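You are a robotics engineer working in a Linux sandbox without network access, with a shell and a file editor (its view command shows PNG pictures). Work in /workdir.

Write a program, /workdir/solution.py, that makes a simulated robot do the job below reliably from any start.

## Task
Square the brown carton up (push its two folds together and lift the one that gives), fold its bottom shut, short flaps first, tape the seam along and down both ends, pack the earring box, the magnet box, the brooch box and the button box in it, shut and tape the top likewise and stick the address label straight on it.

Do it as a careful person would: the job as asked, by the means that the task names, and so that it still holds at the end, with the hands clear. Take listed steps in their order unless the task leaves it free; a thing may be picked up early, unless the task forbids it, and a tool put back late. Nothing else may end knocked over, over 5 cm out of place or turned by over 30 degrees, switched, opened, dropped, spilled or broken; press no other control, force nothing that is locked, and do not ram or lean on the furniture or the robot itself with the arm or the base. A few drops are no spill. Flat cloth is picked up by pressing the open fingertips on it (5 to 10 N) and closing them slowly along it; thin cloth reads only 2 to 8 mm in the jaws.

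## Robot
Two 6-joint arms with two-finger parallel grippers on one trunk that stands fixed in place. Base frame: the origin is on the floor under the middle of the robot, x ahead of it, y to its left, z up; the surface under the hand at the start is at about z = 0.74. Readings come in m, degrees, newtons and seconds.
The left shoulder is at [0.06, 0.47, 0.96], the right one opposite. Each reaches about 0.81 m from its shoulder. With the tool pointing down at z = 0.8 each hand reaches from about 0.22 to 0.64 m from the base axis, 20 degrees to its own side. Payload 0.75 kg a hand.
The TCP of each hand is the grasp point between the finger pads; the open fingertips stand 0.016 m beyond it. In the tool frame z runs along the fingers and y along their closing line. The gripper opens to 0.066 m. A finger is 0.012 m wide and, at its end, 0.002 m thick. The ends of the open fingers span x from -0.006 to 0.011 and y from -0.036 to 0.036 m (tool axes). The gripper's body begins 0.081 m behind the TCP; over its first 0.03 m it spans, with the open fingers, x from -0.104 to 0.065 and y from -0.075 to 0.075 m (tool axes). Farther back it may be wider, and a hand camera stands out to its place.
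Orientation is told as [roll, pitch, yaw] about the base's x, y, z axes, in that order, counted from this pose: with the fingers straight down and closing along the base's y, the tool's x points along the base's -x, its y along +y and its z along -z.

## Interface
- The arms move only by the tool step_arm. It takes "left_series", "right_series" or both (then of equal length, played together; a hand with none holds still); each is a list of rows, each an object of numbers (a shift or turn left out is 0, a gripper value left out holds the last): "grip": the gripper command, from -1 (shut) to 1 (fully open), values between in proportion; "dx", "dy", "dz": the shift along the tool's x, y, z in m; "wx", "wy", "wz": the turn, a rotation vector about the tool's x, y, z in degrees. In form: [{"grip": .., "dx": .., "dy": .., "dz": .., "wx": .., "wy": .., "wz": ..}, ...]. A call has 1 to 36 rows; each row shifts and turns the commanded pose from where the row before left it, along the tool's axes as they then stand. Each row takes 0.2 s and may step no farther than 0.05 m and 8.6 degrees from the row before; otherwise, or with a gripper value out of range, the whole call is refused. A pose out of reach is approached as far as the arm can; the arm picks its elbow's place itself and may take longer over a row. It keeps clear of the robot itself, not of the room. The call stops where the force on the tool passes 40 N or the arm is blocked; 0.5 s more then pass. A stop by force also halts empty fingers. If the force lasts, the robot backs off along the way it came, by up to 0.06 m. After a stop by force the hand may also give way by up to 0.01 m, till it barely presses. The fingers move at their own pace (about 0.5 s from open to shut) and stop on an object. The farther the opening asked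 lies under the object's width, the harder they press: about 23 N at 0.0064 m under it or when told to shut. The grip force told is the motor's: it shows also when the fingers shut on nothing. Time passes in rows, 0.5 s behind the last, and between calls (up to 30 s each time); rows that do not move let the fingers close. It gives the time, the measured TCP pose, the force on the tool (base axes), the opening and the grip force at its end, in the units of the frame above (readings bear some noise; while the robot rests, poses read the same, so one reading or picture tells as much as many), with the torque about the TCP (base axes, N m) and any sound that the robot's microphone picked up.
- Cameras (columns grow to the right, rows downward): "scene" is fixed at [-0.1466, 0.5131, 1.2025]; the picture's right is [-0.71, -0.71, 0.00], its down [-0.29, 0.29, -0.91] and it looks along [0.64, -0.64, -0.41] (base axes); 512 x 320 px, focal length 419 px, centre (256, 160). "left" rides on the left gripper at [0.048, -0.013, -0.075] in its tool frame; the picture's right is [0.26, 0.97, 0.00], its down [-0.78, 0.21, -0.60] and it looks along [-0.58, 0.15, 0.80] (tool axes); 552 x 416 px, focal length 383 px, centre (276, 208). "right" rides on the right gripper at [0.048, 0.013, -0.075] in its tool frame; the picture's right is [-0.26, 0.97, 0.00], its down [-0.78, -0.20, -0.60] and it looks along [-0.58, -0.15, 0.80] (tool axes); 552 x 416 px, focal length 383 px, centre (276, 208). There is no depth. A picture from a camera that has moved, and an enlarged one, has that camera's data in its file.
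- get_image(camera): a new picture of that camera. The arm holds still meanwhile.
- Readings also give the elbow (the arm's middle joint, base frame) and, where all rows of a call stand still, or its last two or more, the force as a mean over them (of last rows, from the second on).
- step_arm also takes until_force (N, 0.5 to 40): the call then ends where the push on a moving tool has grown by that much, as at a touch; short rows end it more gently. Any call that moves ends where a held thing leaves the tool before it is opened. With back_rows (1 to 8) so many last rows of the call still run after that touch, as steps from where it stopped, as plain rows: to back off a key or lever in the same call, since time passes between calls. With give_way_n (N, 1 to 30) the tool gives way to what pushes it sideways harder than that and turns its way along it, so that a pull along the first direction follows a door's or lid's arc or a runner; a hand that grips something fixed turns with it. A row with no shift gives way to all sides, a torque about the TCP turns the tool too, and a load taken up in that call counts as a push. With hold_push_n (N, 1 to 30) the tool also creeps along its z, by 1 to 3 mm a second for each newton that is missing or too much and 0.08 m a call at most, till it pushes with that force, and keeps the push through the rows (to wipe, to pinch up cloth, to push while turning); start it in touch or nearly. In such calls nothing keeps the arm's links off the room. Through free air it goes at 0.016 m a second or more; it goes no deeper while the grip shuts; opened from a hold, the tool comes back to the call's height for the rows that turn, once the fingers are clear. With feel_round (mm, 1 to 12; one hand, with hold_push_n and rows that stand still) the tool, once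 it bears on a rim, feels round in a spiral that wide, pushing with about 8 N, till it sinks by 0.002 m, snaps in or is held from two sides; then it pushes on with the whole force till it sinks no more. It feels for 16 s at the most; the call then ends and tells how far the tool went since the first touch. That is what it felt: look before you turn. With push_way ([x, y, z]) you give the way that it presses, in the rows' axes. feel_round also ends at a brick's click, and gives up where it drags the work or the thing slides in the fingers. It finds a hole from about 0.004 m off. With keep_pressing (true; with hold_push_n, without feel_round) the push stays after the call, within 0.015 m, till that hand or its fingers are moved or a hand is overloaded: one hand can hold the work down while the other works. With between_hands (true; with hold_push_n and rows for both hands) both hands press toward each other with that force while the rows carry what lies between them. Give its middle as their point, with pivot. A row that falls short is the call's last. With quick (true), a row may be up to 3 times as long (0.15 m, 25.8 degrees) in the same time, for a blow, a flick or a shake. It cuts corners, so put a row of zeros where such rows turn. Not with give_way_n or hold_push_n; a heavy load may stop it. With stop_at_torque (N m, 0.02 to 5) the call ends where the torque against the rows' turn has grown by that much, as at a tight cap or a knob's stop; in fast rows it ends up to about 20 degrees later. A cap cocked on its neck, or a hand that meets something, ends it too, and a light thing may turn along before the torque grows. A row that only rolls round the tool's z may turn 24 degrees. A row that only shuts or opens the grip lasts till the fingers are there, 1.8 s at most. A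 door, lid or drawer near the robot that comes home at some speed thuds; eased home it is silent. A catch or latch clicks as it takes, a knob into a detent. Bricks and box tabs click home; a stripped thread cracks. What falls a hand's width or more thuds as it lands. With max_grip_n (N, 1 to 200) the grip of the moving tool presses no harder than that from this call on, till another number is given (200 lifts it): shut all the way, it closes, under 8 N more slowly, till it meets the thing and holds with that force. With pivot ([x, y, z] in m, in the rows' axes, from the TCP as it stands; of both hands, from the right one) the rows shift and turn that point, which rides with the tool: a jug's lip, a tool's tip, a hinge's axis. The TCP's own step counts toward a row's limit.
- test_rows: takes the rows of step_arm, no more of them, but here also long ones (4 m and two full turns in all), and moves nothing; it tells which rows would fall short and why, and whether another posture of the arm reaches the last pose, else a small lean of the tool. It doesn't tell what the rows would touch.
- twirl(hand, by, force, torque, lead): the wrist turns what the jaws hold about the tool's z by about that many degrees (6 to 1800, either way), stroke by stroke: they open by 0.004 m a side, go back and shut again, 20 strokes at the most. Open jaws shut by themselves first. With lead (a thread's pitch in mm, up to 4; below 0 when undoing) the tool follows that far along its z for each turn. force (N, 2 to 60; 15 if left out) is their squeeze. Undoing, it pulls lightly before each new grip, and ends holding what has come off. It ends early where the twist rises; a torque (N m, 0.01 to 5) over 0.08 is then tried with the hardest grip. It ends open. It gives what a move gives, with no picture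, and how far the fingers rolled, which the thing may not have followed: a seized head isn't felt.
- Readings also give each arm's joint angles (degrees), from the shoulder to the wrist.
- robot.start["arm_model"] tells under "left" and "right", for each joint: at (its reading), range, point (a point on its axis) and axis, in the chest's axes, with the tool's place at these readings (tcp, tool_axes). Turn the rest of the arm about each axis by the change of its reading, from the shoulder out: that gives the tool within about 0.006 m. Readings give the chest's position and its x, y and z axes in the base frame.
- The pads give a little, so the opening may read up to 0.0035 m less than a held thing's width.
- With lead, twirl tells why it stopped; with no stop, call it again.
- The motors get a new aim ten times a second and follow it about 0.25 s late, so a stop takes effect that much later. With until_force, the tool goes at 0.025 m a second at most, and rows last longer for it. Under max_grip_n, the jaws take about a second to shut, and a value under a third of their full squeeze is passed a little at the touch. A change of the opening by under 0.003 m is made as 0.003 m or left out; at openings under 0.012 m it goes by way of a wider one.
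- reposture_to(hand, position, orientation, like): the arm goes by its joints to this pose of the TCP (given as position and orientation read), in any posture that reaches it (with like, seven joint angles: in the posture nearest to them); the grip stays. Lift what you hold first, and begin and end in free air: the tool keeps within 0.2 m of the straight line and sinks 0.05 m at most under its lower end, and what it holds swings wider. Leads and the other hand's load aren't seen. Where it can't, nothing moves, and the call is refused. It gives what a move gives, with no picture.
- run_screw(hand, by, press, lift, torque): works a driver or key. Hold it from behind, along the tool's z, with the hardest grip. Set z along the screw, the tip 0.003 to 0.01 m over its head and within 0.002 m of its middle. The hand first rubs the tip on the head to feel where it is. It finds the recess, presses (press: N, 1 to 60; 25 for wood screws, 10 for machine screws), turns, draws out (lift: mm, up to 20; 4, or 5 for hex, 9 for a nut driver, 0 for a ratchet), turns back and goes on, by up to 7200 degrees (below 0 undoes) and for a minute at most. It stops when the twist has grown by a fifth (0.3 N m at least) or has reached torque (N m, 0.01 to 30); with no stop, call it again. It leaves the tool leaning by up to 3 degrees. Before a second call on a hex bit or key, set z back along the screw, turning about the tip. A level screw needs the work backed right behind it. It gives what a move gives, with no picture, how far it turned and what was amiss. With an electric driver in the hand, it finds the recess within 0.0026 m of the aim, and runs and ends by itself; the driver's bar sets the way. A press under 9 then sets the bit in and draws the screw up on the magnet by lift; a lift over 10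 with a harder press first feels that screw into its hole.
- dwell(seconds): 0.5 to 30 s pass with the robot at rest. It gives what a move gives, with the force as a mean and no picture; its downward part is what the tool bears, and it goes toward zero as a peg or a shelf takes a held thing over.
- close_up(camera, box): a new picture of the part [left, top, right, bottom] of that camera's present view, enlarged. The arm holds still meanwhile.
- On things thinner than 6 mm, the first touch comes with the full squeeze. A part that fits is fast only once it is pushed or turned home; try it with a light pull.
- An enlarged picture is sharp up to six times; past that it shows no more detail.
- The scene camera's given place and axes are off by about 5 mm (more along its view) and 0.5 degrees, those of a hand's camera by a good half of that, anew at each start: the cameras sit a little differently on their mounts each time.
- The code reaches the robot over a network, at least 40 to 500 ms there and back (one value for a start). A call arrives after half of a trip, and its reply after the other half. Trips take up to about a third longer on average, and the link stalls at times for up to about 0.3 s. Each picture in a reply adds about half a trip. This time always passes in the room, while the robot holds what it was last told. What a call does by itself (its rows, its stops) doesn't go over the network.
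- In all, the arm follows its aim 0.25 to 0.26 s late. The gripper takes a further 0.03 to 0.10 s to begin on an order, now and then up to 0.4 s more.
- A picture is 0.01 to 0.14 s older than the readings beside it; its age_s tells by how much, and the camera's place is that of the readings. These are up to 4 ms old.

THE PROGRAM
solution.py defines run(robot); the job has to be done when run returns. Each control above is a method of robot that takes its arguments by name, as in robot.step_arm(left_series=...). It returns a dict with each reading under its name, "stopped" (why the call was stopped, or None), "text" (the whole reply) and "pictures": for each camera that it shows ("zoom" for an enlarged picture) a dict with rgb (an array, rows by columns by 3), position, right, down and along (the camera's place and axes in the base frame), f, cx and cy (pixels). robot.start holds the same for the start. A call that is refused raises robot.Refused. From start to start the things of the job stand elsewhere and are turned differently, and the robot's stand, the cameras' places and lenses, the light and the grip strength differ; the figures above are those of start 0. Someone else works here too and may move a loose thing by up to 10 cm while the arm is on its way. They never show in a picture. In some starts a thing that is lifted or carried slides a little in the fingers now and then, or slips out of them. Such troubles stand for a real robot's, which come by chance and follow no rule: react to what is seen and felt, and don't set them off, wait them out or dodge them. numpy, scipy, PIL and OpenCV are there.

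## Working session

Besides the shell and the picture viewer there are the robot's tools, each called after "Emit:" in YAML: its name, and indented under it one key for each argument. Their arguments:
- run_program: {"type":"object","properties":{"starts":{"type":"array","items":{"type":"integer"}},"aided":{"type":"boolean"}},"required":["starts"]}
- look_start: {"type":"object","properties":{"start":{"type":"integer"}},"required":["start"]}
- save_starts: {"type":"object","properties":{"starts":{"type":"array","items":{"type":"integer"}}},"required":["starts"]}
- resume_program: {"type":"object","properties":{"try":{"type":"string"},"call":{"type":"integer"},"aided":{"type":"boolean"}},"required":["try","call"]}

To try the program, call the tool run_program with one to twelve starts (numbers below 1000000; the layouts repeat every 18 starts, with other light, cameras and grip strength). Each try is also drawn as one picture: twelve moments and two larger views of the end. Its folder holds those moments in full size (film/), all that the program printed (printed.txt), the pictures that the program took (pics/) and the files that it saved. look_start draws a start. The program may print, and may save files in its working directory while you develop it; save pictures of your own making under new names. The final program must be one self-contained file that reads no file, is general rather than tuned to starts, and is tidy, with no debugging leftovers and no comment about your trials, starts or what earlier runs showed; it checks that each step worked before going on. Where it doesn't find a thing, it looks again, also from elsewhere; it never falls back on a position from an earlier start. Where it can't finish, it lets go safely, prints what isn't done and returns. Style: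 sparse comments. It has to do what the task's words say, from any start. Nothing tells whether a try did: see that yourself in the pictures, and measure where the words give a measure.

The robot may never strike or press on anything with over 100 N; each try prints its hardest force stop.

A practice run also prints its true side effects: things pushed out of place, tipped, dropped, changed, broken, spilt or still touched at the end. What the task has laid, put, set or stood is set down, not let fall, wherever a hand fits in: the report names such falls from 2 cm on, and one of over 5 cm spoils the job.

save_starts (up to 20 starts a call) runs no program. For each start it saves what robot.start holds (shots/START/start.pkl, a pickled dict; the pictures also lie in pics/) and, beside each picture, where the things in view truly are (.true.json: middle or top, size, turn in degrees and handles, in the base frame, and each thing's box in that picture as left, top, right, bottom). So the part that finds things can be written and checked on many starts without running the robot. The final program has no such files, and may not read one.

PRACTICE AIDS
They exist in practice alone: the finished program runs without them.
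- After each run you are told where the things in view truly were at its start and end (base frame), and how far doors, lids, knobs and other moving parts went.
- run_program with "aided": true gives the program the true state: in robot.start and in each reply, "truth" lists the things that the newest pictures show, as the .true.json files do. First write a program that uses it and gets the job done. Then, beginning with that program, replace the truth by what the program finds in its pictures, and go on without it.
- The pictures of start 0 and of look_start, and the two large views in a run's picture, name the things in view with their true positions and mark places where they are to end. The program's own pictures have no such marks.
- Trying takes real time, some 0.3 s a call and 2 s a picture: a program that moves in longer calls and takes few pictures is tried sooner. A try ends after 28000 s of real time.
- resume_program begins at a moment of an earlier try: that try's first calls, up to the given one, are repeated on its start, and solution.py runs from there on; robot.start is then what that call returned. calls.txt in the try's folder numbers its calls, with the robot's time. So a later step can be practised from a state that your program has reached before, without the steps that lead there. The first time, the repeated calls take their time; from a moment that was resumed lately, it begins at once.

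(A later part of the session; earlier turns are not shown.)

```bash
cd /workdir; cat src/30_see.py src/40_job.py
```

```text
# ---------------------------------------------------------------- looking

class Seer(Mover):
    """Keeps track of where the things are."""
    LYING, HELD, UNMOVED = (0.02, 0.02, 0.0025, 0.8, 0.8, 12), (0.012, 0.012, 0.012, 5, 5, 5), (0.002, 0.002, 0.0015, 0.5, 0.5, 1)

    def explore(self):
        views, landmarks = survey(self)
        self.things['leaflet'] = find_leaflet(landmarks)
        self.swing(**{hand: self.home(hand) for hand in HANDS}, rest=1)
        views.append(self.look('scene'))
        self.tables = {name: table_colour([v for v in views if v.name == name]) for name in (*HANDS, 'scene')}
        self.take_stock([classify(v, self.tables[v.name]) for v in views])

    def take_stock(self, views):
        spots = np.stack(np.meshgrid(np.arange(0.2, 0.38, 0.002), np.arange(-0.25, 0.24, 0.01), TABLE, indexing='ij'), -1)[:, :, 0]
        above = [v for v in views if v.pose.p[0] > 0.27 and v.name != 'scene']
        bare = sum(v.shows(spots) * v.sample(v.tints['table'], v.project(spots)) for v in above) / (sum(v.shows(spots) for v in above) + 0.5)
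        self.edge = spots[3 + np.argmax((bare[6:] - bare[:-6]).mean(1)), 0, 0]
        foot = self.things['leaflet'].pose
        self.depth = float(np.clip((foot @ vec(0, -0.13 - foot.p[1], 0))[0] - 0.19, 0.385, 0.44))
        models = {'feeder': Thing(flat(0, 0, 0), FEEDER), 'gun': Thing(flat(0, 0, 0, TABLE + 0.029), GUN),
                  'carton': Carton(Pose(0 * Z)).resting(0, 0, -90, 90), **{name: box(name, flat(0, 0, 0)) for name in BOXES}}
        for name, model in models.items():
            yaws = np.arange(-54, 55, 6) if name == 'carton' else np.arange(0, 360, 10)
            fit = self.best_fit(name, likely_places(model, views, (0.47, -0.12), (0.24, 0.55), yaws, 4), views, self.LYING)
            self.things[name] = fit.thing
            if not fit.sure:
                self.observe(name)
        self.gun_home = self.things['gun'].pose

    def holder(self, name):
        return next((arm for arm in self.arms.values() if arm.load and arm.load[0] == name), None)

    def known(self, name):
        arm = self.holder(name)
        return arm.load[1].at(arm.now @ arm.load[1].pose) if arm else self.things[name]

    def around(self, name):
        names = [*self.things, *(arm.load[0] for arm in self.arms.values() if arm.load)]
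        return Solid([b for other in names if other not in (name, 'table', 'beyond') for b in self.known(other).blocks()])

    def best_fit(self, name, guesses, views, spread):
        others = self.around(name)
        fit = max((Fit(guess, views, others, np.r_[spread, guess.play]) for guess in guesses), key=lambda fit: fit.score)
        for k in np.flatnonzero(fit.thing.play > 10):
            if fit.missed(k):
                bent = [fit.thing.changed(np.eye(len(fit.spread))[6 + k] * by) for by in (-60, -40, -20, 20, 40, 60)]
                fit = max([fit] + [Fit(guess, views, others, fit.spread) for guess in bent], key=lambda fit: fit.score)
        return fit

    def glance(self, thing, margin, cameras=(*HANDS, 'scene')):
        """Pictures from those cameras that face the thing as they stand."""
        views = []
        for name in cameras:
            camera = self.scene if name == 'scene' else self.arms[name].camera
            if name != 'scene':
                camera.pose = self.arms[name].now @ self.arms[name].lens
            points = thing.outline()[camera.shows(thing.outline())]
            if len(points) > 1:
                pixels, pad = camera.project(points), camera.f * margin / camera.depth(points).mean()
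                half = ((np.ptp(pixels, axis=0) / 2 + pad) / camera.size).max() * camera.size
                half = np.clip(half, camera.size / 12, camera.size / 2)
                middle = np.clip((pixels.min(0) + pixels.max(0)) / 2, half, camera.size - half)
                view = self.look(name, np.r_[middle - half, middle + half] if half[0] < 0.4 * camera.size[0] else None)
                views.append(classify(view, self.tables[name]))
        return views

    def look_at(self, thing, seen, hands=HANDS, size=None):
        """Brings the camera of a free hand to see the thing from a new side; gives that hand."""
        point, size = thing.middle.p, size or np.ptp(thing.outline(), axis=0).max()
        used = [unit(v.pose.p - point) for v in seen]
        screens = Solid([b for t in self.things.values() for b in t.blocks() if t.middle.apart(thing.middle)[0] > 0.02 or size < 0.1])

        def way(hand, azimuth, rise, far, roll):
            back, other = spin(2, azimuth) @ spin(1, -rise) @ X, self.arms[HANDS[1 - HANDS.index(hand)]]
            line = point + np.outer(np.linspace(0.05, far, 8), back)
            if between((line, 0), other.body(other.q)).min() > 0.02 and screens.depth(line[-1], (point + 0.02 * Z - line[-1])[None])[0] > 0.9:
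                R = spin(2, azimuth) @ spin(1, -90 - rise) @ spin(2, roll) @ spin(0, -8)
                return {hand: [Pose(line[-1], R) @ self.arms[hand].lens.inv]}

        options = [(0.5 * max([0] + [u @ spin(2, azimuth) @ spin(1, -rise) @ X for u in used]) ** 4 + abs(rise - 55) / 250 + 0.1 * bool(more),
                    hand, azimuth, rise, 0.2 + 0.5 * size + more, roll)
                   for hand in hands if not self.arms[hand].load
                   for azimuth, rise, more, roll in product(range(0, 360, 30), (35, 55, 75), (0, -0.04, 0.06), range(0, 360, 60))]
        chosen = self.choose(way, options, 0.066, beside=None, enough=0.7)
        if chosen:
            (hand, *_), tracks = chosen
            self.travel(hand, tracks[hand][0], 0.066)
            return [hand]
        return []

    def unmoved(self, name):
        """Looks without moving, and tells whether the thing is still where it is thought to be."""
        thing = self.things[name]
        fit = Fit(thing, self.glance(thing, 0.03), self.around(name), np.r_[self.UNMOVED, np.minimum(thing.play, 3)], 0.01)
        if fit.agreement > 0.5 and np.abs(fit.thing.corner_points() - thing.corner_points()).max() < 0.012:
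            self.things[name] = fit.thing
            return True
        return False

    def observe(self, name, others=(), angles=(), views=None):
        """Finds the thing anew, moving free hands to see it if need be; others are further guesses."""
        arm, thing = self.holder(name), self.known(name)
        spread, views = self.HELD if arm else self.LYING, views + self.glance(thing, 0.04, ['scene']) if views else self.glance(thing, 0.04)
        for attempt in range(7):
            fit = self.best_fit(name, [thing, *others], views, spread)
            if views and not arm and (fit.agreement < 0.65 or not fit.sure):
                guesses = [place for shape in [thing, *others, *thing.tumbles() * (attempt > 1)] for place in
                           likely_places(shape, views, thing.middle.p, 0.12 + 0.05 * attempt, np.arange(-90, 90, 10) * (1 + (attempt > 2)), 2)]
                fit = self.best_fit(name, [fit.thing, *guesses], views, spread)
            if fit.sure and all(fit.doubt[6 + k] < 5 or attempt > 2 for k in angles):
                if arm:
                    self.hold(arm.name, name, fit.thing)
                else:
                    self.things[name] = fit.thing
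                return
            aim = fit.thing if fit.agreement > 0.5 else thing
            views += self.glance(aim, 0.15, self.look_at(aim, views, size=0.3 if attempt > 2 else None) + ['scene'] * (not arm))
        raise Trouble(f'the {name} is not to be seen')

    def hold(self, hand, name, thing):
        arm = self.arms[hand]
        self.things.pop(name, None)
        arm.load = name, thing.at(arm.now.inv @ thing.pose)
        arm.held = np.vstack([b.spheres() for b in arm.load[1].blocks()])


def find_leaflet(landmarks):
    """The leaflet leans back at the table's far side, and its print yields many landmarks."""
    x, y, z = landmarks[(landmarks[:, 2] > TABLE + 0.085) & (landmarks[:, 0] > 0.55) & (landmarks[:, 1] < 0.2)].T
    feet = x - (z - TABLE) * np.tan(np.radians(30))
    foot, slope = max(product(np.arange(0.5, 0.75, 0.002), np.arange(-0.3, 0.3, 0.01)),
                      key=lambda line: np.exp(-((feet - line[0] + line[1] * y) / 0.004) ** 2).sum())
    on = np.abs(feet - foot + slope * y) < 0.006
    if on.sum() < 12:
        raise Trouble('the leaflet is not to be seen')
    middle = np.percentile(y[on], 97) - 0.195
    return leaflet(flat(foot - slope * middle, middle, np.degrees(np.arctan(slope))))


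# ---------------------------------------------------------------- the job

TIP = vec(0.003, 0, 0.016)


def with_point(R, point, at):
    """The tool pose with axes R that puts its own point at the given place."""
    return Pose(at - R @ point, R)


class Job(Seer):
    @property
    def carton(self):
        return self.things['carton']

    def reach(self, name, way, options, what, gap=None, touch=(), instead=dict, **more):
        """Brings the hands to the start of the best way and looks again, till the thing is where it was planned for."""
        for attempt in range(4):
            choices = self.enter(way, options, what, gap, (name, *touch), instead(), **more)
            ways = self.unmoved(name) and way(*choices)
            if ways:
                self.move(**{h: poses[0] for h, poses in ways.items()}, rest=1)
                self.settle(*ways)
                return choices
            self.observe(name)
        raise Trouble(f'the {name} does not stay in place')

    def along(self, ways, part, **options):
        return self.move(**{h: poses[part] for h, poses in ways.items()}, **options)

    def room_for(self, *placings, name='carton'):
        others = Solid([b for other, t in self.things.items() if other not in (name, 'table') for b in t.blocks()])
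        return others.distance(np.vstack([thing.outline() for thing in placings])).min()

    # ------------------------------------------------------------ moving the carton

    def clasp(self, arm, roll, slant, swing):
        """The fingertips bear on an end wall, so that the wrist has room for a quarter turn."""
        carton = self.carton
        R = spin(0, swing - (roll + carton.roll) / 2) @ spin(1, arm.side * (slant - 90)) @ spin(2, 90 - 90 * arm.side) @ DOWN
        return [carton.middle @ with_point(R, TIP * [-1, 1, 1], vec(-arm.side * (Carton.END + out), 0, -0.022 * (roll == -180)))
                for out in (0.025, -0.007)]

    def cage(self, arm, diagonal, lean, azimuth, flip):
        """The open fingers have an upright edge of the carton between them."""
        out = vec(-arm.side, diagonal * arm.side, 0)
        toward = spin(2, heading(out) + azimuth * diagonal) @ Y
        R = turn(lean * toward) @ spin(2, heading(out) + flip) @ DOWN
        tips = np.array([[(x, y, 0.016) for x in (-0.004, 0.01)] for y in (-0.033, 0.033)]) @ R.T
        inmost = (tips * out).min(1).max(0)
        on = self.carton.lid @ Pose(out * (vec(Carton.END, Carton.SIDE, 0) - inmost) - Z * (0.018 + tips[..., 2].max()), R)
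        hand = np.delete(arm.hand(0.066), [17, 18, 21, 22], 0)
        if (Solid(self.carton.blocks()).distance(on @ hand[:, :3]) - hand[:, 3] * np.where(np.arange(len(hand)) < 17, 1.2, 0.5)).min() > 0:
            return [on + self.carton.lid.R @ out * 0.022, on]

    def carry(self, places, roll):
        """Both hands roll the carton by a quarter turn, or slide it."""
        rolling, known = roll != self.carton.roll, {}

        def route(*place):
            carton = self.carton
            stops = [carton.resting(*s) for s in np.linspace((*carton.middle.p[:2], carton.yaw, carton.roll), (*place, roll), 9)]
            poses = [s.middle + 0.015 * rolling * Z for s in stops] + [stops[-1].middle - 0.003 * rolling * Z]
            return [pose @ stops[0].middle.inv for pose in poses] if self.room_for(*stops[2::2]) > 0.01 else None

        def way(place, grip):
            for key, make in ((place, route), (grip, lambda hold, *how: [hold(arm, *how) for arm in self.arms.values()])):
                if (self.carton, key) not in known:
                    known[self.carton, key] = make(*key)
            moves, holds = known[self.carton, place], known[self.carton, grip]
            if moves and all(holds):
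                return {hand: [off, on] + [move @ on for move in moves] + [moves[-1] @ off] for hand, (off, on) in zip(HANDS, holds)}

        grips = ([(abs(swing) / 150 + (slant - 10) / 60, (self.clasp, roll, slant, swing)) for slant in (10, 16) for swing in (0, -15, 15)]
                 if rolling else [(abs(lean - 32) / 200 + abs(azimuth - 30) / 200, (self.cage, diagonal, lean, azimuth, flip))
                                  for diagonal, lean, azimuth, flip in product((1, -1), (20, 32, 44, 56), (15, 30, 40), (0, 180))])
        options = [(cost + more, tuple(place), grip) for cost, *place in places for more, grip in grips]
        place, grip = self.reach('carton', way, options, 'move the carton', 0.066, instead=lambda: {'carton': None})
        ways, before = way(place, grip), self.carton
        if not ways:
            return
        self.along(ways, np.s_[1:2], step=0.008, rest=1)
        self.along(ways, np.s_[2:-1], step=0.014, twist=4, rest=2)
        self.along(ways, np.s_[-1:], step=0.008, rest=1)
        self.things['carton'] = before.resting(*place, roll)
        self.observe('carton', [before.resting(*place, before.roll)])

    def bring(self, roll, places):
        """Carries the carton till it stands at one of the places (cost, x, y, yaw), rolled as asked."""
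        for attempt in range(6):
            carton = self.carton
            if carton.roll == roll and any(norm(carton.middle.p[:2] - (x, y)) < 0.015 and abs(carton.yaw - yaw) < 5
                                           for cost, x, y, yaw in places if cost < 0.1 + attempt):
                return
            square_on = abs(carton.yaw + 90) < 30 or carton.roll == 90
            self.carry(places, carton.roll + int(np.clip(roll - carton.roll, -90, 90)) * square_on)
        raise Trouble('the carton cannot be brought into place')

    def bench(self, y=-0.03):
        return [(abs(dx) * 5 + abs(dy) * 3 + abs(turned) / 100, self.depth + dx, y + dy, turned - 88)
                for dx, dy, turned in product((0, -0.02, 0.02), (0, -0.025, 0.025), (0, 10))]

    # ------------------------------------------------------------ flaps

    def short_flaps(self, most):
        def tip(arm, side, aside, angle, off):
            lid, a, lean = self.carton.lid, np.radians(angle), np.interp(angle, (90, 135, 170), (30, 15, -3))
            R = spin(1, -arm.side * lean) @ spin(0, 15 * side) @ spin(2, 90 * side) @ DOWN
            u = 0.1065 - 0.04 * np.sin(a) + off * np.cos(a)
            return lid @ with_point(R, TIP, vec(-arm.side * u, side * aside, 0.04 * np.cos(a) + off * np.sin(a) - 0.0045))

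        def way(side, aside):
            first = min(self.carton.upper[1::2].min() - 10, 60)
            steps = [(first, 0.02)] + [(a, 0.004) for a in np.linspace(first, most, 14)] + [(a, 0.008) for a in np.linspace(most, 60, 8)]
            return {h: [tip(arm, side, aside, *step) for step in steps] for h, arm in self.arms.items()}

        options = [(abs(aside - 0.025) * 10, side, aside) for side in (1, -1) for aside in (0.025, 0.015)]
        ways = way(*self.reach('carton', way, options, 'fold the short flaps', 0.0,
                               instead=lambda: {'carton': self.carton.folded(1, most)}))
        self.along(ways, np.s_[1:15], step=0.012, rest=1)
        self.call('dwell', seconds=4)
        self.along(ways, np.s_[15:], step=0.015, rest=1)
        self.things['carton'] = self.carton.folded(1, most - 70)
        self.observe('carton', angles=self.carton.upper_index[1::2])

    def long_flaps(self, to):
        """Folds both long flaps down, or spreads them if the angle is below 0."""
        face = np.sign(to)

        def tip(arm, side, lean, apart, angle, off):
            a, off = np.radians(angle), face * off
            R = spin(1, -arm.side * lean) @ spin(2, 90 - 90 * arm.side) @ DOWN
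            v = 0.0765 - 0.06 * np.sin(a) + (off + face * 0.006) * np.cos(a)
            return self.carton.lid @ with_point(R, vec(0.009, 0, 0.016), vec(-arm.side * apart, side * arm.side * v, 0.06 * np.cos(a) + off * np.sin(a)))

        def way(*choices):
            first = face * (face * self.carton.upper[::2]).min()
            steps = ([(first, 0.018)] + [(a, 0.004) for a in np.linspace(first, to, 10)] + [(to, -0.006)]
                     + [(a, 0.01) for a in np.linspace(to, to - face * 65, 4)])
            return {h: [tip(arm, *choices, *step) for step in steps] for h, arm in self.arms.items()}

        options = [(abs(lean - 42) / 60 + (apart - 0.04) * 10, side, lean, apart)
                   for side, lean, apart in product((1, -1), (42, 34, 50), (0.04, 0.055))]
        ways = way(*self.reach('carton', way, options, 'fold the long flaps', 0.0,
                               instead=lambda: {'carton': self.carton.folded(0, to)}))
        self.along(ways, np.s_[1:12], step=0.01, rest=1)
        self.call('dwell', seconds=4)
        self.along(ways, np.s_[12:], step=0.012, rest=1)
        self.things['carton'] = self.carton.folded(0, to - face * 40)
        self.observe('carton', angles=self.carton.upper_index[::2])

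    def shut(self):
        for most in (160, 166, 172):
            if self.carton.upper[::2].max() > 15:
                self.long_flaps(-60)
            self.bring(self.carton.roll, self.bench())
            self.short_flaps(most)
            if self.carton.upper[1::2].min() > 83:
                self.long_flaps(90)
                if self.carton.upper[::2].min() > 30:
                    return
        raise Trouble('the flaps do not fold')

    # ------------------------------------------------------------ boxes

    def box_way(self, name, hand):
        def way(turned, tilt, sway, off):
            pose = self.things[name].pose @ Pose(0 * Z, spin(2, turned)) @ Pose((off, 0, 0.022), spin(0, sway) @ spin(1, -tilt) @ DOWN)
            return {hand: [pose - 0.04 * pose.R[:, 2] + 0.02 * Z, pose, pose + 0.04 * Z]}
        return way

    def box_grips(self, name, packing=False):
        length, width, _ = BOXES[name]
        ways = product(range(0, 360, 90 if length == width else 180), *(((22, 27), (0,), (0,)) if packing else
                       ((22, 10, 0, 35, -15, 46, -30, -42), (0, 13, -13), (0, length / 2 - 0.017, 0.017 - length / 2))))
        return [(abs(tilt - 22) / 200 + abs(sway) / 35 + 0.15 * bool(off), turned, tilt, sway, off) for turned, tilt, sway, off in ways]

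    def can_take(self, name, hand, packing=False):
        return self.choose(self.box_way(name, hand), self.box_grips(name, packing), 0.066, [name, 'table', 'beyond'], enough=0, least=0.1)

    def take_box(self, name, hand, packing=False):
        way = self.box_way(name, hand)
        for attempt in range(4):
            _, on, above = way(*self.reach(name, way, self.box_grips(name, packing), f'pick the {name} up', 0.066, ['table', 'beyond']))[hand]
            self.move(**{hand: on}, step=0.012, rest=1)
            if abs(self.grip(hand, 0, rest=4, max_grip_n=14) - BOXES[name][1]) < 0.006:
                self.hold(hand, name, self.things[name])
                self.move(**{hand: above}, step=0.015, rest=1)
                if self.holds(hand, name):
                    return
            self.let_go(hand, 0.066)
            self.move(**{hand: above}, step=0.015, rest=1)
            self.observe(name)
        raise Trouble(f'the {name} cannot be picked up')

    def holds(self, hand, name):
        return self.arms[hand].gap > 0.01

    def let_go(self, hand, gap):
        arm = self.arms[hand]
        if arm.load:
            self.things[arm.load[0]] = arm.load[1].at(arm.now @ arm.load[1].pose)
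        arm.load, arm.held, arm.weight = None, np.zeros((0, 4)), 0.0
        self.grip(hand, gap, rest=2)

    def box_grip(self, hand):
        """The tool in the frame of the box it holds, that frame turned so that x runs across the jaws."""
        grip = self.arms[hand].load[1].pose.inv
        return Pose(0 * Z, spin(2, -90 * round((heading(grip.R[:, 1]) - 90) / 90))) @ grip

    def set_down(self, name, hand, places):
        """Sets the held box down at one of the places (cost, x, y), with room for fingers at it and its neighbours."""
        fingers = lambda pose: Block(pose, (-0.014, -0.047, 0), (0.014, 0.047, 0.02))
        others = {other: t for other, t in self.things.items() if other not in ('table', 'beyond')}
        solid = Solid([b for t in others.values() for b in t.blocks()] + [fingers(t.pose) for other, t in others.items() if other in BOXES])
        outline, grip = box(name, Pose(0 * Z)).blocks()[0].points(0.015), self.box_grip(hand)

        def way(x, y, yaw):
            place = flat(x, y, yaw)
            points = place @ outline
            if points[:, 0].min() > self.edge and points[:, 1].max() < 0.355 and solid.distance(points).min() > 0.008:
                return {hand: [place @ grip + Z * up for up in (0.05, -0.002)]}

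        options = [(cost + 0.03 * (yaw % 90 > 0), x, y, yaw) for cost, x, y in places for yaw in range(0, 360, 30)]
        above, on = way(*self.enter(way, options, f'put the {name} aside', touch=['table', 'beyond'], enough=0.3))[hand]
        self.settle(hand)
        self.move(**{hand: on}, step=0.01, rest=2)
        self.let_go(hand, 0.066)
        self.move(**{hand: above}, step=0.015, rest=1)
        self.observe(name)

    def park(self, name):
        if not self.can_take(name, 'left') and self.can_take(name, 'right'):
            self.take_box(name, 'right')
            self.set_down(name, 'right', [(np.hypot(x - 0.34, y - 0.02) * 3, x, y)
                                          for x, y in product(np.arange(0.29, 0.46, 0.02), np.arange(-0.08, 0.12, 0.02))])
        self.take_box(name, 'left')
        self.set_down(name, 'left', [((0.33 - y) * 3 + abs(x - self.edge) * 0.3, x, y)
                                     for x, y in product(self.edge + np.arange(0.027, 0.3, 0.015), np.arange(0.2, 0.331, 0.016))])

    def pack(self, name, side, under):
        length, width, height = BOXES[name]
        self.take_box(name, 'left', packing=True)

        def way():
            floor = self.carton.lid - Z * (2 * Carton.LID - Carton.BOARD - under)
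            place = floor @ Pose(Y * side * (Carton.WIDE / 2 - length / 2 - 0.003), spin(2, side * 90))
            inward = floor.R[:, 1] * -side
            return {'left': [place @ self.box_grip('left') + inward * a + Z * up for a, up in
                             ((0.012, 0.15 - under), (0.012, 0.1 - under), (0.006, 0.07 - under), (0, 0.03), (0, -0.002))]}

        self.reach('carton', way, [(0,)], f'pack the {name}', touch=[*BOXES, 'table'])
        poses = way()['left']
        self.move(left=poses[1:], step=0.01, rest=2)
        self.let_go('left', width + 0.008)
        self.move(left=[poses[-1] + 0.03 * Z] + poses[-3::-1], step=0.015, rest=1)
        self.observe(name)
```

```bash
cd /workdir; cat src/25_fit.py src/42_square.py src/48_label.py src/49_work.py
```

```text
# ---------------------------------------------------------------- fitting models to pictures

# Logarithms of red and blue over green, and the range of brightness, all against the table's.
TINTS = [('table', 0, 0, -1.3, 0.7), ('grey', -0.02, 0.1, -0.7, 9), ('black', -0.02, 0.06, -9, -1.0),
         ('slate', -0.11, 0.17, -9, -0.5), ('paper', 0.03, 0.17, 0.1, 9), ('brown', 0.13, -0.16, -9, 9),
         ('brown', 0.2, -0.27, -9, 9), ('orange', 0.33, -0.55, -9, 9), ('red', 0.9, 0.03, -9, 9),
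         ('earring box', 0.28, 0.22, -9, 9), ('earring box', 0.38, 0.13, -9, 9), ('magnet box', -0.7, 0.1, -9, 9),
         ('magnet box', -1.1, 0.14, -9, 9), ('brooch box', 0.11, -0.75, -9, 9), ('brooch box', 0.14, -1.05, -9, 9),
         ('button box', 0.23, 0.63, -9, 9)]


def chroma(view):
    r, g, b = np.moveaxis(np.log(cv2.GaussianBlur(view.rgb.astype(np.float32), (0, 0), 0.8) + 4), 2, 0)
    return np.dstack([r - g, b - g, g])


def table_colour(views):
    """The commonest colour on the table, unless that is the carton's."""
    spots = np.array(list(product(np.arange(0.31, 0.57, 0.008), np.arange(-0.6, 0.35, 0.008), [TABLE])))
    seen = np.vstack([v.sample(chroma(v), v.project(spots[v.shows(spots)])) for v in views if v.shows(spots).any()])
    seen = seen[seen[:, 2] > np.percentile(seen[:, 2], 90) - 0.8]
    counts = np.sqrt(ndimage.gaussian_filter(np.histogram2d(seen[:, 0], seen[:, 1], 120, [(-0.6, 0.6)] * 2)[0], 1.5))
    peak = np.unravel_index((counts + 0.7 * np.roll(counts, (-13, 16), (0, 1))).argmax(), counts.shape)
    return np.median(seen[np.linalg.norm(seen[:, :2] - (vec(*peak) * 0.01 - 0.595), axis=1) < 0.05], 0)


def classify(view, table):
    """Gives the view a map for each tint, of how surely each pixel has it."""
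    a, b, light = np.moveaxis(chroma(view) - table.astype(np.float32), 2, 0)
    plain = light[(np.hypot(a, b) < 0.035) & (light > -0.8)]
    blur = 0.04 + 2 * np.exp(-light - np.float32(table[2]))
    light = light - (np.median(plain) if len(plain) > 2000 else 0)
    likely = [np.exp(-(np.hypot(a - ta, b - tb) + 0.25 * np.abs(light - np.clip(light, low, high))) / blur * 3)
              for _, ta, tb, low, high in TINTS]
    total, view.tints = sum(likely) + np.exp(-0.9 / blur), {}
    for (name, *_), share in zip(TINTS, likely):
        view.tints[name] = view.tints.get(name, 0) + (share / total).astype(np.float32)
    view.tints['brown'] = view.tints['brown'] + view.tints['orange']
    view.tints['orange'] = view.tints['orange'] + view.tints['red']
    return view


def likely_places(thing, views, centre, radius, yaws, count):
    """Twins of the thing, shifted and turned on the level, that lie best within its colours in all views."""
    blocks, cell = [b for b in thing.blocks() if b.tint], 0.008
    spacing = max(0.015, np.ptp(thing.corner_points(), axis=0).max() / 8)
    reach = np.linalg.norm(thing.corner_points() - thing.middle.p, axis=1).max() + cell
    ticks = [np.arange(c - r - reach, c + r + reach, cell) for c, r in zip(centre, np.broadcast_to(radius, 2))]
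    first = int(reach / cell)
    score = np.zeros((len(yaws), len(ticks[0]) - 2 * first, len(ticks[1]) - 2 * first))
    for tint in {b.tint for b in blocks}:
        points = np.vstack([b.pose.p + 0.8 * (b.points(spacing) - b.pose.p) for b in blocks if b.tint == tint])
        layers, layer = np.unique(np.round(points[:, 2] / 0.012), return_inverse=True)
        grid = np.stack(np.meshgrid(*ticks, layers * 0.012, indexing='ij'), -1)
        votes = sum(v.shows(grid) * v.sample(v.tints[tint] - v.tints['table'] - 0.5 * v.tints['grey'], v.project(grid)) for v in views)
        votes = np.tanh(votes / max(len(views) / 3, 1.5)) / len(points)
        for total, yaw in zip(score, yaws):
            offsets = np.round((points - thing.middle.p) @ spin(2, yaw).T / cell).astype(int) + first
            for (i, j, _), k in zip(offsets, layer):
                total += votes[i:i + total.shape[0], j:j + total.shape[1], k]
    peaks = np.argwhere(score == ndimage.maximum_filter(score, (3, 5, 5), mode='nearest'))
    return [thing.changed(np.r_[vec(ticks[0][i + first], ticks[1][j + first]) - thing.middle.p[:2], 0, 0, 0, yaws[k], 0 * thing.angles])
            for k, i, j in peaks[np.argsort(-score[tuple(peaks.T)])[:count]]]


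class Fit:
    """Draws the outline of a thing onto the edges in the views; spread is how far each freedom may be off."""
    LINE = np.arange(-18, 19)

    def __init__(self, thing, views, others, spread, reach=0.024):
        self.thing, self.views, self.others, self.spread = thing, views, others, np.asarray(spread, float)
        self.moved = np.zeros(len(self.spread))
        blocks, rim = thing.blocks(), []
        spacing = np.clip(np.ptp(thing.corner_points(), axis=0).max() / 22, 0.007, 0.013)
        for (k, block), a, s, t in product(enumerate(blocks), range(3), (-1, 1), (-1, 1)):
            along, u, v = np.roll(np.eye(3), -a, 0) * [[1], [s], [t]]
            n = round(2 * block.half[a] / spacing) * bool(block.tint)
            rim += [(k, (along * ((2 * i + 1) / n - 1) + u + v) * block.half, along, u, v) for i in range(n)]
        self.part, self.rim = np.array([r[0] for r in rim]), np.array([r[1:] for r in rim])
        self.tints = np.array([b.tint or '' for b in blocks])
        self.doubt, self.hits, self.seen_part = self.spread, np.zeros(0), np.zeros(0)
        for share in (1, 0.65, 0.4, 0.25, 0, 0) if views else ():
            self.improve(max(share * reach, 0.004))
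        self.agreement, self.score = self.hits.sum() / (len(self.hits) + 4), (self.hits - 0.4).sum()
        size = np.ptp(thing.corner_points(), axis=0).max()
        self.sure = self.agreement > 0.55 and max(*self.doubt[:3], *np.radians(self.doubt[3:6]) * size / 2) < 0.0026

    def missed(self, angle):
        """Whether the part of a carton that this angle bends is in view but not where it should be."""
        own = self.seen_part >= 3 if angle == 0 else self.seen_part == 3 * ((angle - 1) % 4) + 1 + (angle > 4)
        return own.sum() > 3 and self.hits[own].mean() < 0.55

    def placed(self, thing):
        solid = Solid(thing.blocks())
        rim = self.rim @ np.swapaxes(solid.R[self.part], 1, 2)
        rim[:, 0] += solid.p[self.part, 0]
        return np.moveaxis(rim, 1, 0)

    def edges(self, view, reach, points, along, u, v):
        """For the outline's points in view: index, outward way, offset of the picture's edge, its strength and the pixel size."""
        rays, blocks, eye = points - view.pose.p, self.thing.blocks(), view.pose.p
        index = np.flatnonzero(((u * rays).sum(1) * (v * rays).sum(1) < 0) & view.shows(points))
        out = np.cross(rays[index], along[index])
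        out *= np.sign((out * (u + v)[index]).sum(1, keepdims=True)) / np.linalg.norm(out, axis=1, keepdims=True)
        far, tints = np.linalg.norm(rays[index], axis=1), self.tints[self.part[index]]
        front = np.minimum(Solid(blocks).depth(eye, rays[index] + 0.0003 * out), self.others.depth(eye, rays[index] - 0.002 * out))
        behind = np.full(len(index), np.inf)
        for tint in set(tints):
            alike = Solid([b for b in blocks if b.tint == tint])
            behind[tints == tint] = np.minimum(*(alike.depth(eye, (rays[index] + past * out)[tints == tint]) for past in (0.0006, 0.0045)))
        keep = ((front - 1) * far > -0.004) & ((behind - 1) * far > 0.02)
        index, out, tints, outer = index[keep], out[keep], tints[keep], np.isinf(behind[keep])
        pixel = view.depth(points[index]) / view.f
        step = np.maximum(reach / 14, 0.6 * pixel)
        line = points[index, None] + (step[:, None] * self.LINE)[..., None] * out[:, None]
        pixels = view.project(line)
        own = np.zeros(pixels.shape[:2])
        for tint in set(tints):
            own[tints == tint] = view.sample(view.tints[tint], pixels[tints == tint])
        inside, outside = (sum(own[:, 4 + k:own.shape[1] - 4 + k] for k in ks) / 3 for ks in ((-4, -3, -2), (2, 3, 4)))
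        colour = view.sample(view.rgb, pixels).astype(float)
        slope = np.linalg.norm(colour[:, 5:-3] - colour[:, 3:-5], axis=2)
        contrast = slope / (slope + 0.3 * colour[:, 4:-4].mean(2) + 8)
        seen = ndimage.minimum_filter1d(view.shows(line), 9, axis=1)[:, 4:-4]
        strength = seen * np.where(outer[:, None], np.maximum(inside - outside, 0) * (0.5 + contrast), inside * contrast)
        best = (strength * (1 - (self.LINE[4:-4] / 20) ** 2)).argmax(1)
        near = (np.abs(np.arange(slope.shape[1]) - best[:, None]) <= 2) * slope ** 4 + 1e-9
        offset = near @ self.LINE[4:-4] / near.sum(1) * step
        keep = seen[:, 14]
        return index[keep], out[keep], offset[keep], np.clip(strength.max(1) * 2.5 - 0.5, 0, 1)[keep], pixel[keep]

    def improve(self, reach):
        thing, free = self.thing, len(self.spread)
        rim = self.placed(thing)
        bends = [self.placed(thing.changed(row))[0] - rim[0] if spread > 0.5 else 0 * rim[0]
                 for row, spread in zip(np.eye(free)[6:], self.spread[6:])]
        rows, offsets, strengths, noises, parts = [], [], [], [], []
        for k, view in enumerate(self.views):
            index, out, offset, strength, pixel = self.edges(view, reach, *rim)
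            shifts = np.zeros((len(index), len(self.views), 3))
            shifts[:, k] = out
            rows.append(np.column_stack([out, np.radians(np.cross(rim[0][index] - thing.middle.p, out)),
                                         *[(bend[index] * out).sum(1) for bend in bends], shifts.reshape(len(index), 3 * len(self.views))]))
            offsets.append(offset), strengths.append(strength), noises.append(np.hypot(0.0008, 0.7 * pixel)), parts.append(self.part[index])
        J, offset, strength, noise, self.seen_part = map(np.concatenate, (rows, offsets, strengths, noises, parts))
        # Each view may be off as a whole, the more the farther away it is.
        spread = np.r_[self.spread, np.repeat([0.0006 + 0.002 * min(norm(v.pose.p - thing.middle.p), 0.5) for v in self.views], 3)]
        step, miss = 0, offset
        for scale in (0.6, 0.4, 0.25, 0.15, 0.15):
            weight = strength / (1 + (miss / np.maximum(scale * reach, noise)) ** 2) ** 2 / (2 * noise) ** 2
            covariance = np.linalg.inv(J.T * weight @ J + np.diag(spread ** -2))
            step = covariance @ (J.T @ (weight * offset) - np.pad(self.moved, (0, len(spread) - free)) / spread ** 2)
            miss = offset - J @ step
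        self.thing, self.moved = thing.changed(step[:free]), self.moved + step[:free]
        self.doubt = np.sqrt(np.diag(covariance))[:free]
        self.hits = (np.abs(miss) < 2 * noise) * np.minimum(2 * strength, 1)

    # ------------------------------------------------------------ squaring up

    def feel_table(self, hand, pose):
        """How far above the pose the fingers stand when they touch the table."""
        return -self.press(hand, pose, -4 * Z, pose.p)

    def scoop_way(self, carton, u, lean, level=(0, 0)):
        """The left fingers pin the rim of the undermost flap while a right finger lifts the fold that gives."""
        ground = carton.ground
        R = spin(0, 25) @ spin(1, -lean) @ DOWN
        pin = [ground @ with_point(R, vec(0.003 + 0.008 * np.sign(lean), -0.002, 0.016), vec(u, v, z + level[0]))
               for v, z in ((-0.131, 0.035), (-0.132, 0), (-0.131, 0.0065), (-0.117, 0.0065), (-0.116, -0.002))]

        def finger(u, z, tilt=42):
            return ground @ with_point(spin(2, 90) @ spin(0, tilt) @ spin(2, 0) @ DOWN, TIP - 0.034 * Y, vec(u, -0.02, z + level[1]))

        arc = [finger(0.106 + 0.142 * np.cos(np.radians(a)), 0.003 + 0.142 * np.sin(np.radians(a)), 42 + 0.3 * a) for a in range(0, 46, 5)]
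        return {'left': pin, 'right': [finger(0.275, 0.035), finger(0.275, 0.0008), finger(0.272, 0.003)] + arc + arc[-2:2:-1] + [finger(0.285, 0.04)]}

    def push_way(self, carton, azimuth, lean, level=(0, 0)):
        """The left fingers back one fold; the right ones push the other toward it and on past square."""
        ground = carton.ground
        R = spin(2, azimuth) @ spin(1, -lean) @ DOWN
        back = [ground @ with_point(R, TIP + 0.006 * X, vec(u, -0.025, z + level[0])) for u, z in ((-0.125, 0.04), (-0.12, 0.005), (-0.113, -0.001))]

        def fold(angle):
            return vec(0.107 + 0.152 * np.cos(np.radians(angle)), -0.025, 0.006 + level[1] + 0.15 * np.sin(np.radians(angle)))

        def finger(side, at):
            return ground @ with_point(spin(2, 90) @ spin(0, 28) @ DOWN, TIP + side * 0.0225 * Y, at)

        outer = lambda a, ahead=0.006: finger(-1, fold(a) - ahead * unit(fold(a) - fold(0) + 0.364 * X) - (0.006, 0, 0.015))
        inner = lambda a, deep: finger(1, fold(a) + (max(a - 95, 0) * 0.0005 - 0.046, 0, -deep))
        first = max(carton.shear, 12)
        over = [inner(a, 0) for a in np.linspace(91, 135, 12)] + [inner(a, 0.002) for a in np.linspace(135, 80, 8)] + [inner(80, -0.045)]
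        if first > 80:
            return {'right': [inner(first, -0.045), inner(first, 0.002)] + over}
        return {'left': back, 'right': [outer(first, -0.03) + 0.03 * Z, outer(first, -0.02)] + [outer(a) for a in np.linspace(first, 86, 14)] + over}

    SCOOPS = [(abs(u + 0.01) * 5 + lean / 200, u, lean) for u in (-0.01, -0.04, 0.02) for lean in (0, 20, 35, 44)]
    PUSHES = [(abs(azimuth) / 100 + (46 - lean) / 30, azimuth, lean) for azimuth in (0, 15, -15, 30) for lean in (46, 42)]

    def squarable(self, carton, spare):
        sheared = [carton.sheared(angle) for angle in (2, 135)]
        return (self.room_for(*sheared) > 0.003 + spare
                and all(self.choose(lambda *choices: way(carton, *choices), options, gap, ['carton', 'table'], {'carton': carton}, enough=0, least=0.05 + 35 * spare)
                        for way, options, gap in ((self.scoop_way, self.SCOOPS, {'left': 0, 'right': 0.066}),
                                                  (self.push_way, self.PUSHES, {'left': 0, 'right': 0.045}))))

    def drag_way(self, start, shift, pivot=0.0, angle=0.0, lean=0.0):
        """The right fingertips drag the flat carton, as it would lie shifted by start; the left ones hold the point it turns about."""
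        carton = self.carton
        ground, slope = carton.ground + start, np.sin(np.radians(carton.shear))
        stops = [ground.about(ground @ (pivot * X), Z * angle * s) + shift * s for s in np.linspace(0, 1, 7)]
        if self.room_for(*map(carton.laid, stops[::2])) < min(0.006, self.room_for(carton) - 0.001):
            return None
        tips = [stop @ with_point(spin(2, 90) @ DOWN, TIP, vec(0.19, 0, 0.007 + 0.15 * slope)) for stop in stops]
        ways = {'right': [tips[0] + 0.04 * Z] + tips}
        if angle:
            pin = with_point(spin(2, -90) @ spin(1, -lean) @ DOWN, TIP + 0.006 * X, ground @ vec(pivot, 0, 0.007 + (pivot + 0.105) * slope))
            ways['left'] = [pin + 0.04 * Z, pin]
        return ways

    def drag(self, *move):
        self.reach('carton', lambda: self.drag_way(0, *move), [(0,)], 'slide the flat carton', {'left': 0, 'right': 0.066}, ['table'])
        ways = self.drag_way(0, *move)
        beyond = {hand: self.press(hand, poses[1], -7 * Z, poses[1].p) for hand, poses in ways.items()}
        tips = ways['right'][1:]
        self.move(right=[self.right.bearing(tip - beyond['right'] * Z, 3 * unit(tips[-1].p - tips[-2].p + 1e-9) - 7 * Z) for tip in tips[1:]],
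                  step=0.01, twist=3, rest=2)
        self.things['carton'] = self.carton.laid(tips[-1] @ tips[0].inv @ self.carton.ground)
        self.lift_off(*ways)
        self.observe('carton')

    def lay_out(self):
        """Brings the flat carton to where both hands have room to square it up."""
        goal = None
        for attempt in range(12):
            carton = self.carton
            here = np.r_[carton.ground.p[:2], carton.yaw]
            there = goal is not None and norm((goal - here) * (1, 1, 0.003)) < 0.012
            if self.squarable(carton, 0 if there or attempt > 5 else 0.005):
                return
            if goal is None or not self.squarable(carton.laid(flat(*goal)), 0.002):
                places = sorted(np.array(list(product(np.arange(0.4, 0.48, 0.0075), np.arange(-0.21, 0, 0.02), range(-113, -75, 4)))),
                                key=lambda place: norm((place - here) * (1, 1, 0.002)) + 0.06 * (abs(place[2] - here[2]) > 3))
                goal = next((place for spare in (0.01, 0.006, 0.002) for place in places if self.squarable(carton.laid(flat(*place)), spare)), None)
            if goal is None:
                break
            angle = goal[2] - here[2]
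            options = [(0.6 * (1 - share) + np.hypot(dx, dy) * 3 + 0.2 * bool(dx or dy), vec(dx, dy, 0), 0, pivot, angle * share, lean)
                       for dx, dy, share, pivot, lean in product((0, -0.025, 0.025, -0.05, 0.05), (0, 0.04, 0.08), (1, 0.6, 0.3), (0.02, -0.07), (30, 46))]
            chosen = abs(angle) > 2 and self.choose(self.drag_way, options, 0.0, ['carton', 'table'], enough=0.4, least=0.05)
            if not chosen:
                self.drag(np.r_[(goal - here)[:2], 0])
            elif chosen[0][0].any():
                self.drag(chosen[0][0])
            else:
                self.drag(*chosen[0][1:])
        raise Trouble('there is no room to square the carton up')

    def lift_fold(self, level):
        self.lay_out()
        way = lambda *choices: self.scoop_way(self.carton, *choices, level)
        choices = self.reach('carton', way, self.SCOOPS, 'lift a fold', {'left': 0, 'right': 0.066}, ['table'])
        for k, hand in enumerate(HANDS):
            level[k] += self.feel_table(hand, way(*choices)[hand][1])
        pin, scoop = way(*choices).values()
        self.move(left=pin[2] + 0.006 * Z, right=scoop[2] + 0.006 * Z)
        self.move(left=pin[2], right=scoop[2], rest=1)
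        self.settle(*HANDS, within=0.001)
        self.move(left=pin[3], step=0.005, rest=1)
        self.press('left', pin[3] - 0.003 * Z, -9 * Z, pin[3] @ TIP)
        self.move(right=scoop[3], step=0.005, rest=1)
        self.move(right=scoop[4:], step=0.012, rest=1)
        self.move(left=[pin[2] + 0.008 * Z, pin[0]], rest=1)
        self.things['carton'] = self.carton.sheared(15)

    def push_folds(self, level):
        way = lambda *choices: self.push_way(self.carton, *choices, level)
        ways = way(*self.reach('carton', way, self.PUSHES, 'push the folds together', {'left': 0, 'right': 0.045}, ['table'],
                               lambda: {'carton': self.carton.sheared(min(self.carton.shear, 12))}))
        back, push = ways.get('left'), ways['right']
        self.move(left=back and back[1:], right=[push[1]] * 2, step=0.01, rest=1)
        self.move(right=push[2:-20], step=0.015, rest=1)
        # Past square, only the friction under a firm downward push keeps the carton from sliding.
        tip = TIP + 0.0225 * Y
        beyond = self.press('right', push[-21], -14 * Z, push[-21] @ tip)
        self.things['carton'] = self.carton.sheared(91)
        if back:
            self.move(left=[back[1] + 0.01 * Z, back[0] - 0.12 * self.carton.pose.R[:, 0] + 0.02 * Z])
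        self.move(right=[self.right.bearing(pose - beyond * Z, -force * Z, pose @ tip)
                         for pose, force in zip(push[-20:-9], np.interp(range(11), (4, 10), (14, 6)))], step=0.006, rest=1)
        self.call('dwell', seconds=5)
        self.move(right=push[-9:], step=0.015, rest=1)
        self.things['carton'] = self.carton.sheared(88)

    def square(self):
        level = [0.0, 0.0]
        for attempt in range(9):
            if abs(self.carton.shear - 90) < 3 + attempt:
                return
            (self.lift_fold if self.carton.shear < 8 else self.push_folds)(level)
            self.observe('carton')
        raise Trouble('the carton does not square up')

    # ------------------------------------------------------------ label

    def take_label(self):
        def way(tilt, twist):
            feeder = self.things['feeder'].pose
            on = feeder @ with_point(spin(2, 90) @ spin(1, tilt - 90) @ DOWN @ spin(2, twist), TIP, vec(0, -0.066, 0.075))
            return {'left': [on - 0.04 * feeder.R[:, 1] + 0.004 * Z, on]}

        options = [(abs(tilt - 22) / 50, tilt, twist) for tilt in (22, 28, 35) for twist in (90, -90)]
        before, on = way(*self.reach('feeder', way, options, 'take the label', 0.022))['left']
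        self.move(left=on, step=0.008, rest=1)
        self.grip('left', 0, rest=4, max_grip_n=200)

    # ------------------------------------------------------------ the whole

    def clear_boxes(self):
        for attempt in range(8):
            waiting = [name for name in BOXES if self.things[name].pose.p[1] < 0.195 or not self.can_take(name, 'left', True)]
            if not waiting:
                return
            self.park(max(waiting, key=lambda name: self.things[name].pose.p[1] + bool(self.can_take(name, 'left'))))

    def seal(self):
        self.bring(self.carton.roll, [(abs(dx) * 15 + abs(dy) * 15, max(0.4, self.edge + 0.12) + dx, dy - 0.135, -42)
                                      for dx, dy in product((0, -0.015), (0, -0.015))])
        self.take_gun()

    def tape_(self):
        self.tape()
        self.return_gun()

    def fill(self):
        self.long_flaps(-85)
        self.bring(-180, self.bench(0.03))
        heights = {1: 0.0, -1: 0.0}
        for name, side in zip(BOXES, (1, -1, 1, -1)):
            self.pack(name, side, heights[side])
            heights[side] += BOXES[name][2]

    def steps(self):
        return [('clear', self.clear_boxes), ('square', self.square), ('stand', lambda: self.bring(0, self.bench())),
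                ('shut', self.shut), ('gun', self.seal), ('seal', self.tape_), ('turn', lambda: self.bring(-180, self.bench())),
                ('fill', self.fill), ('shut2', self.shut), ('gun2', self.seal), ('seal2', self.tape_), ('label', self.take_label)]
```

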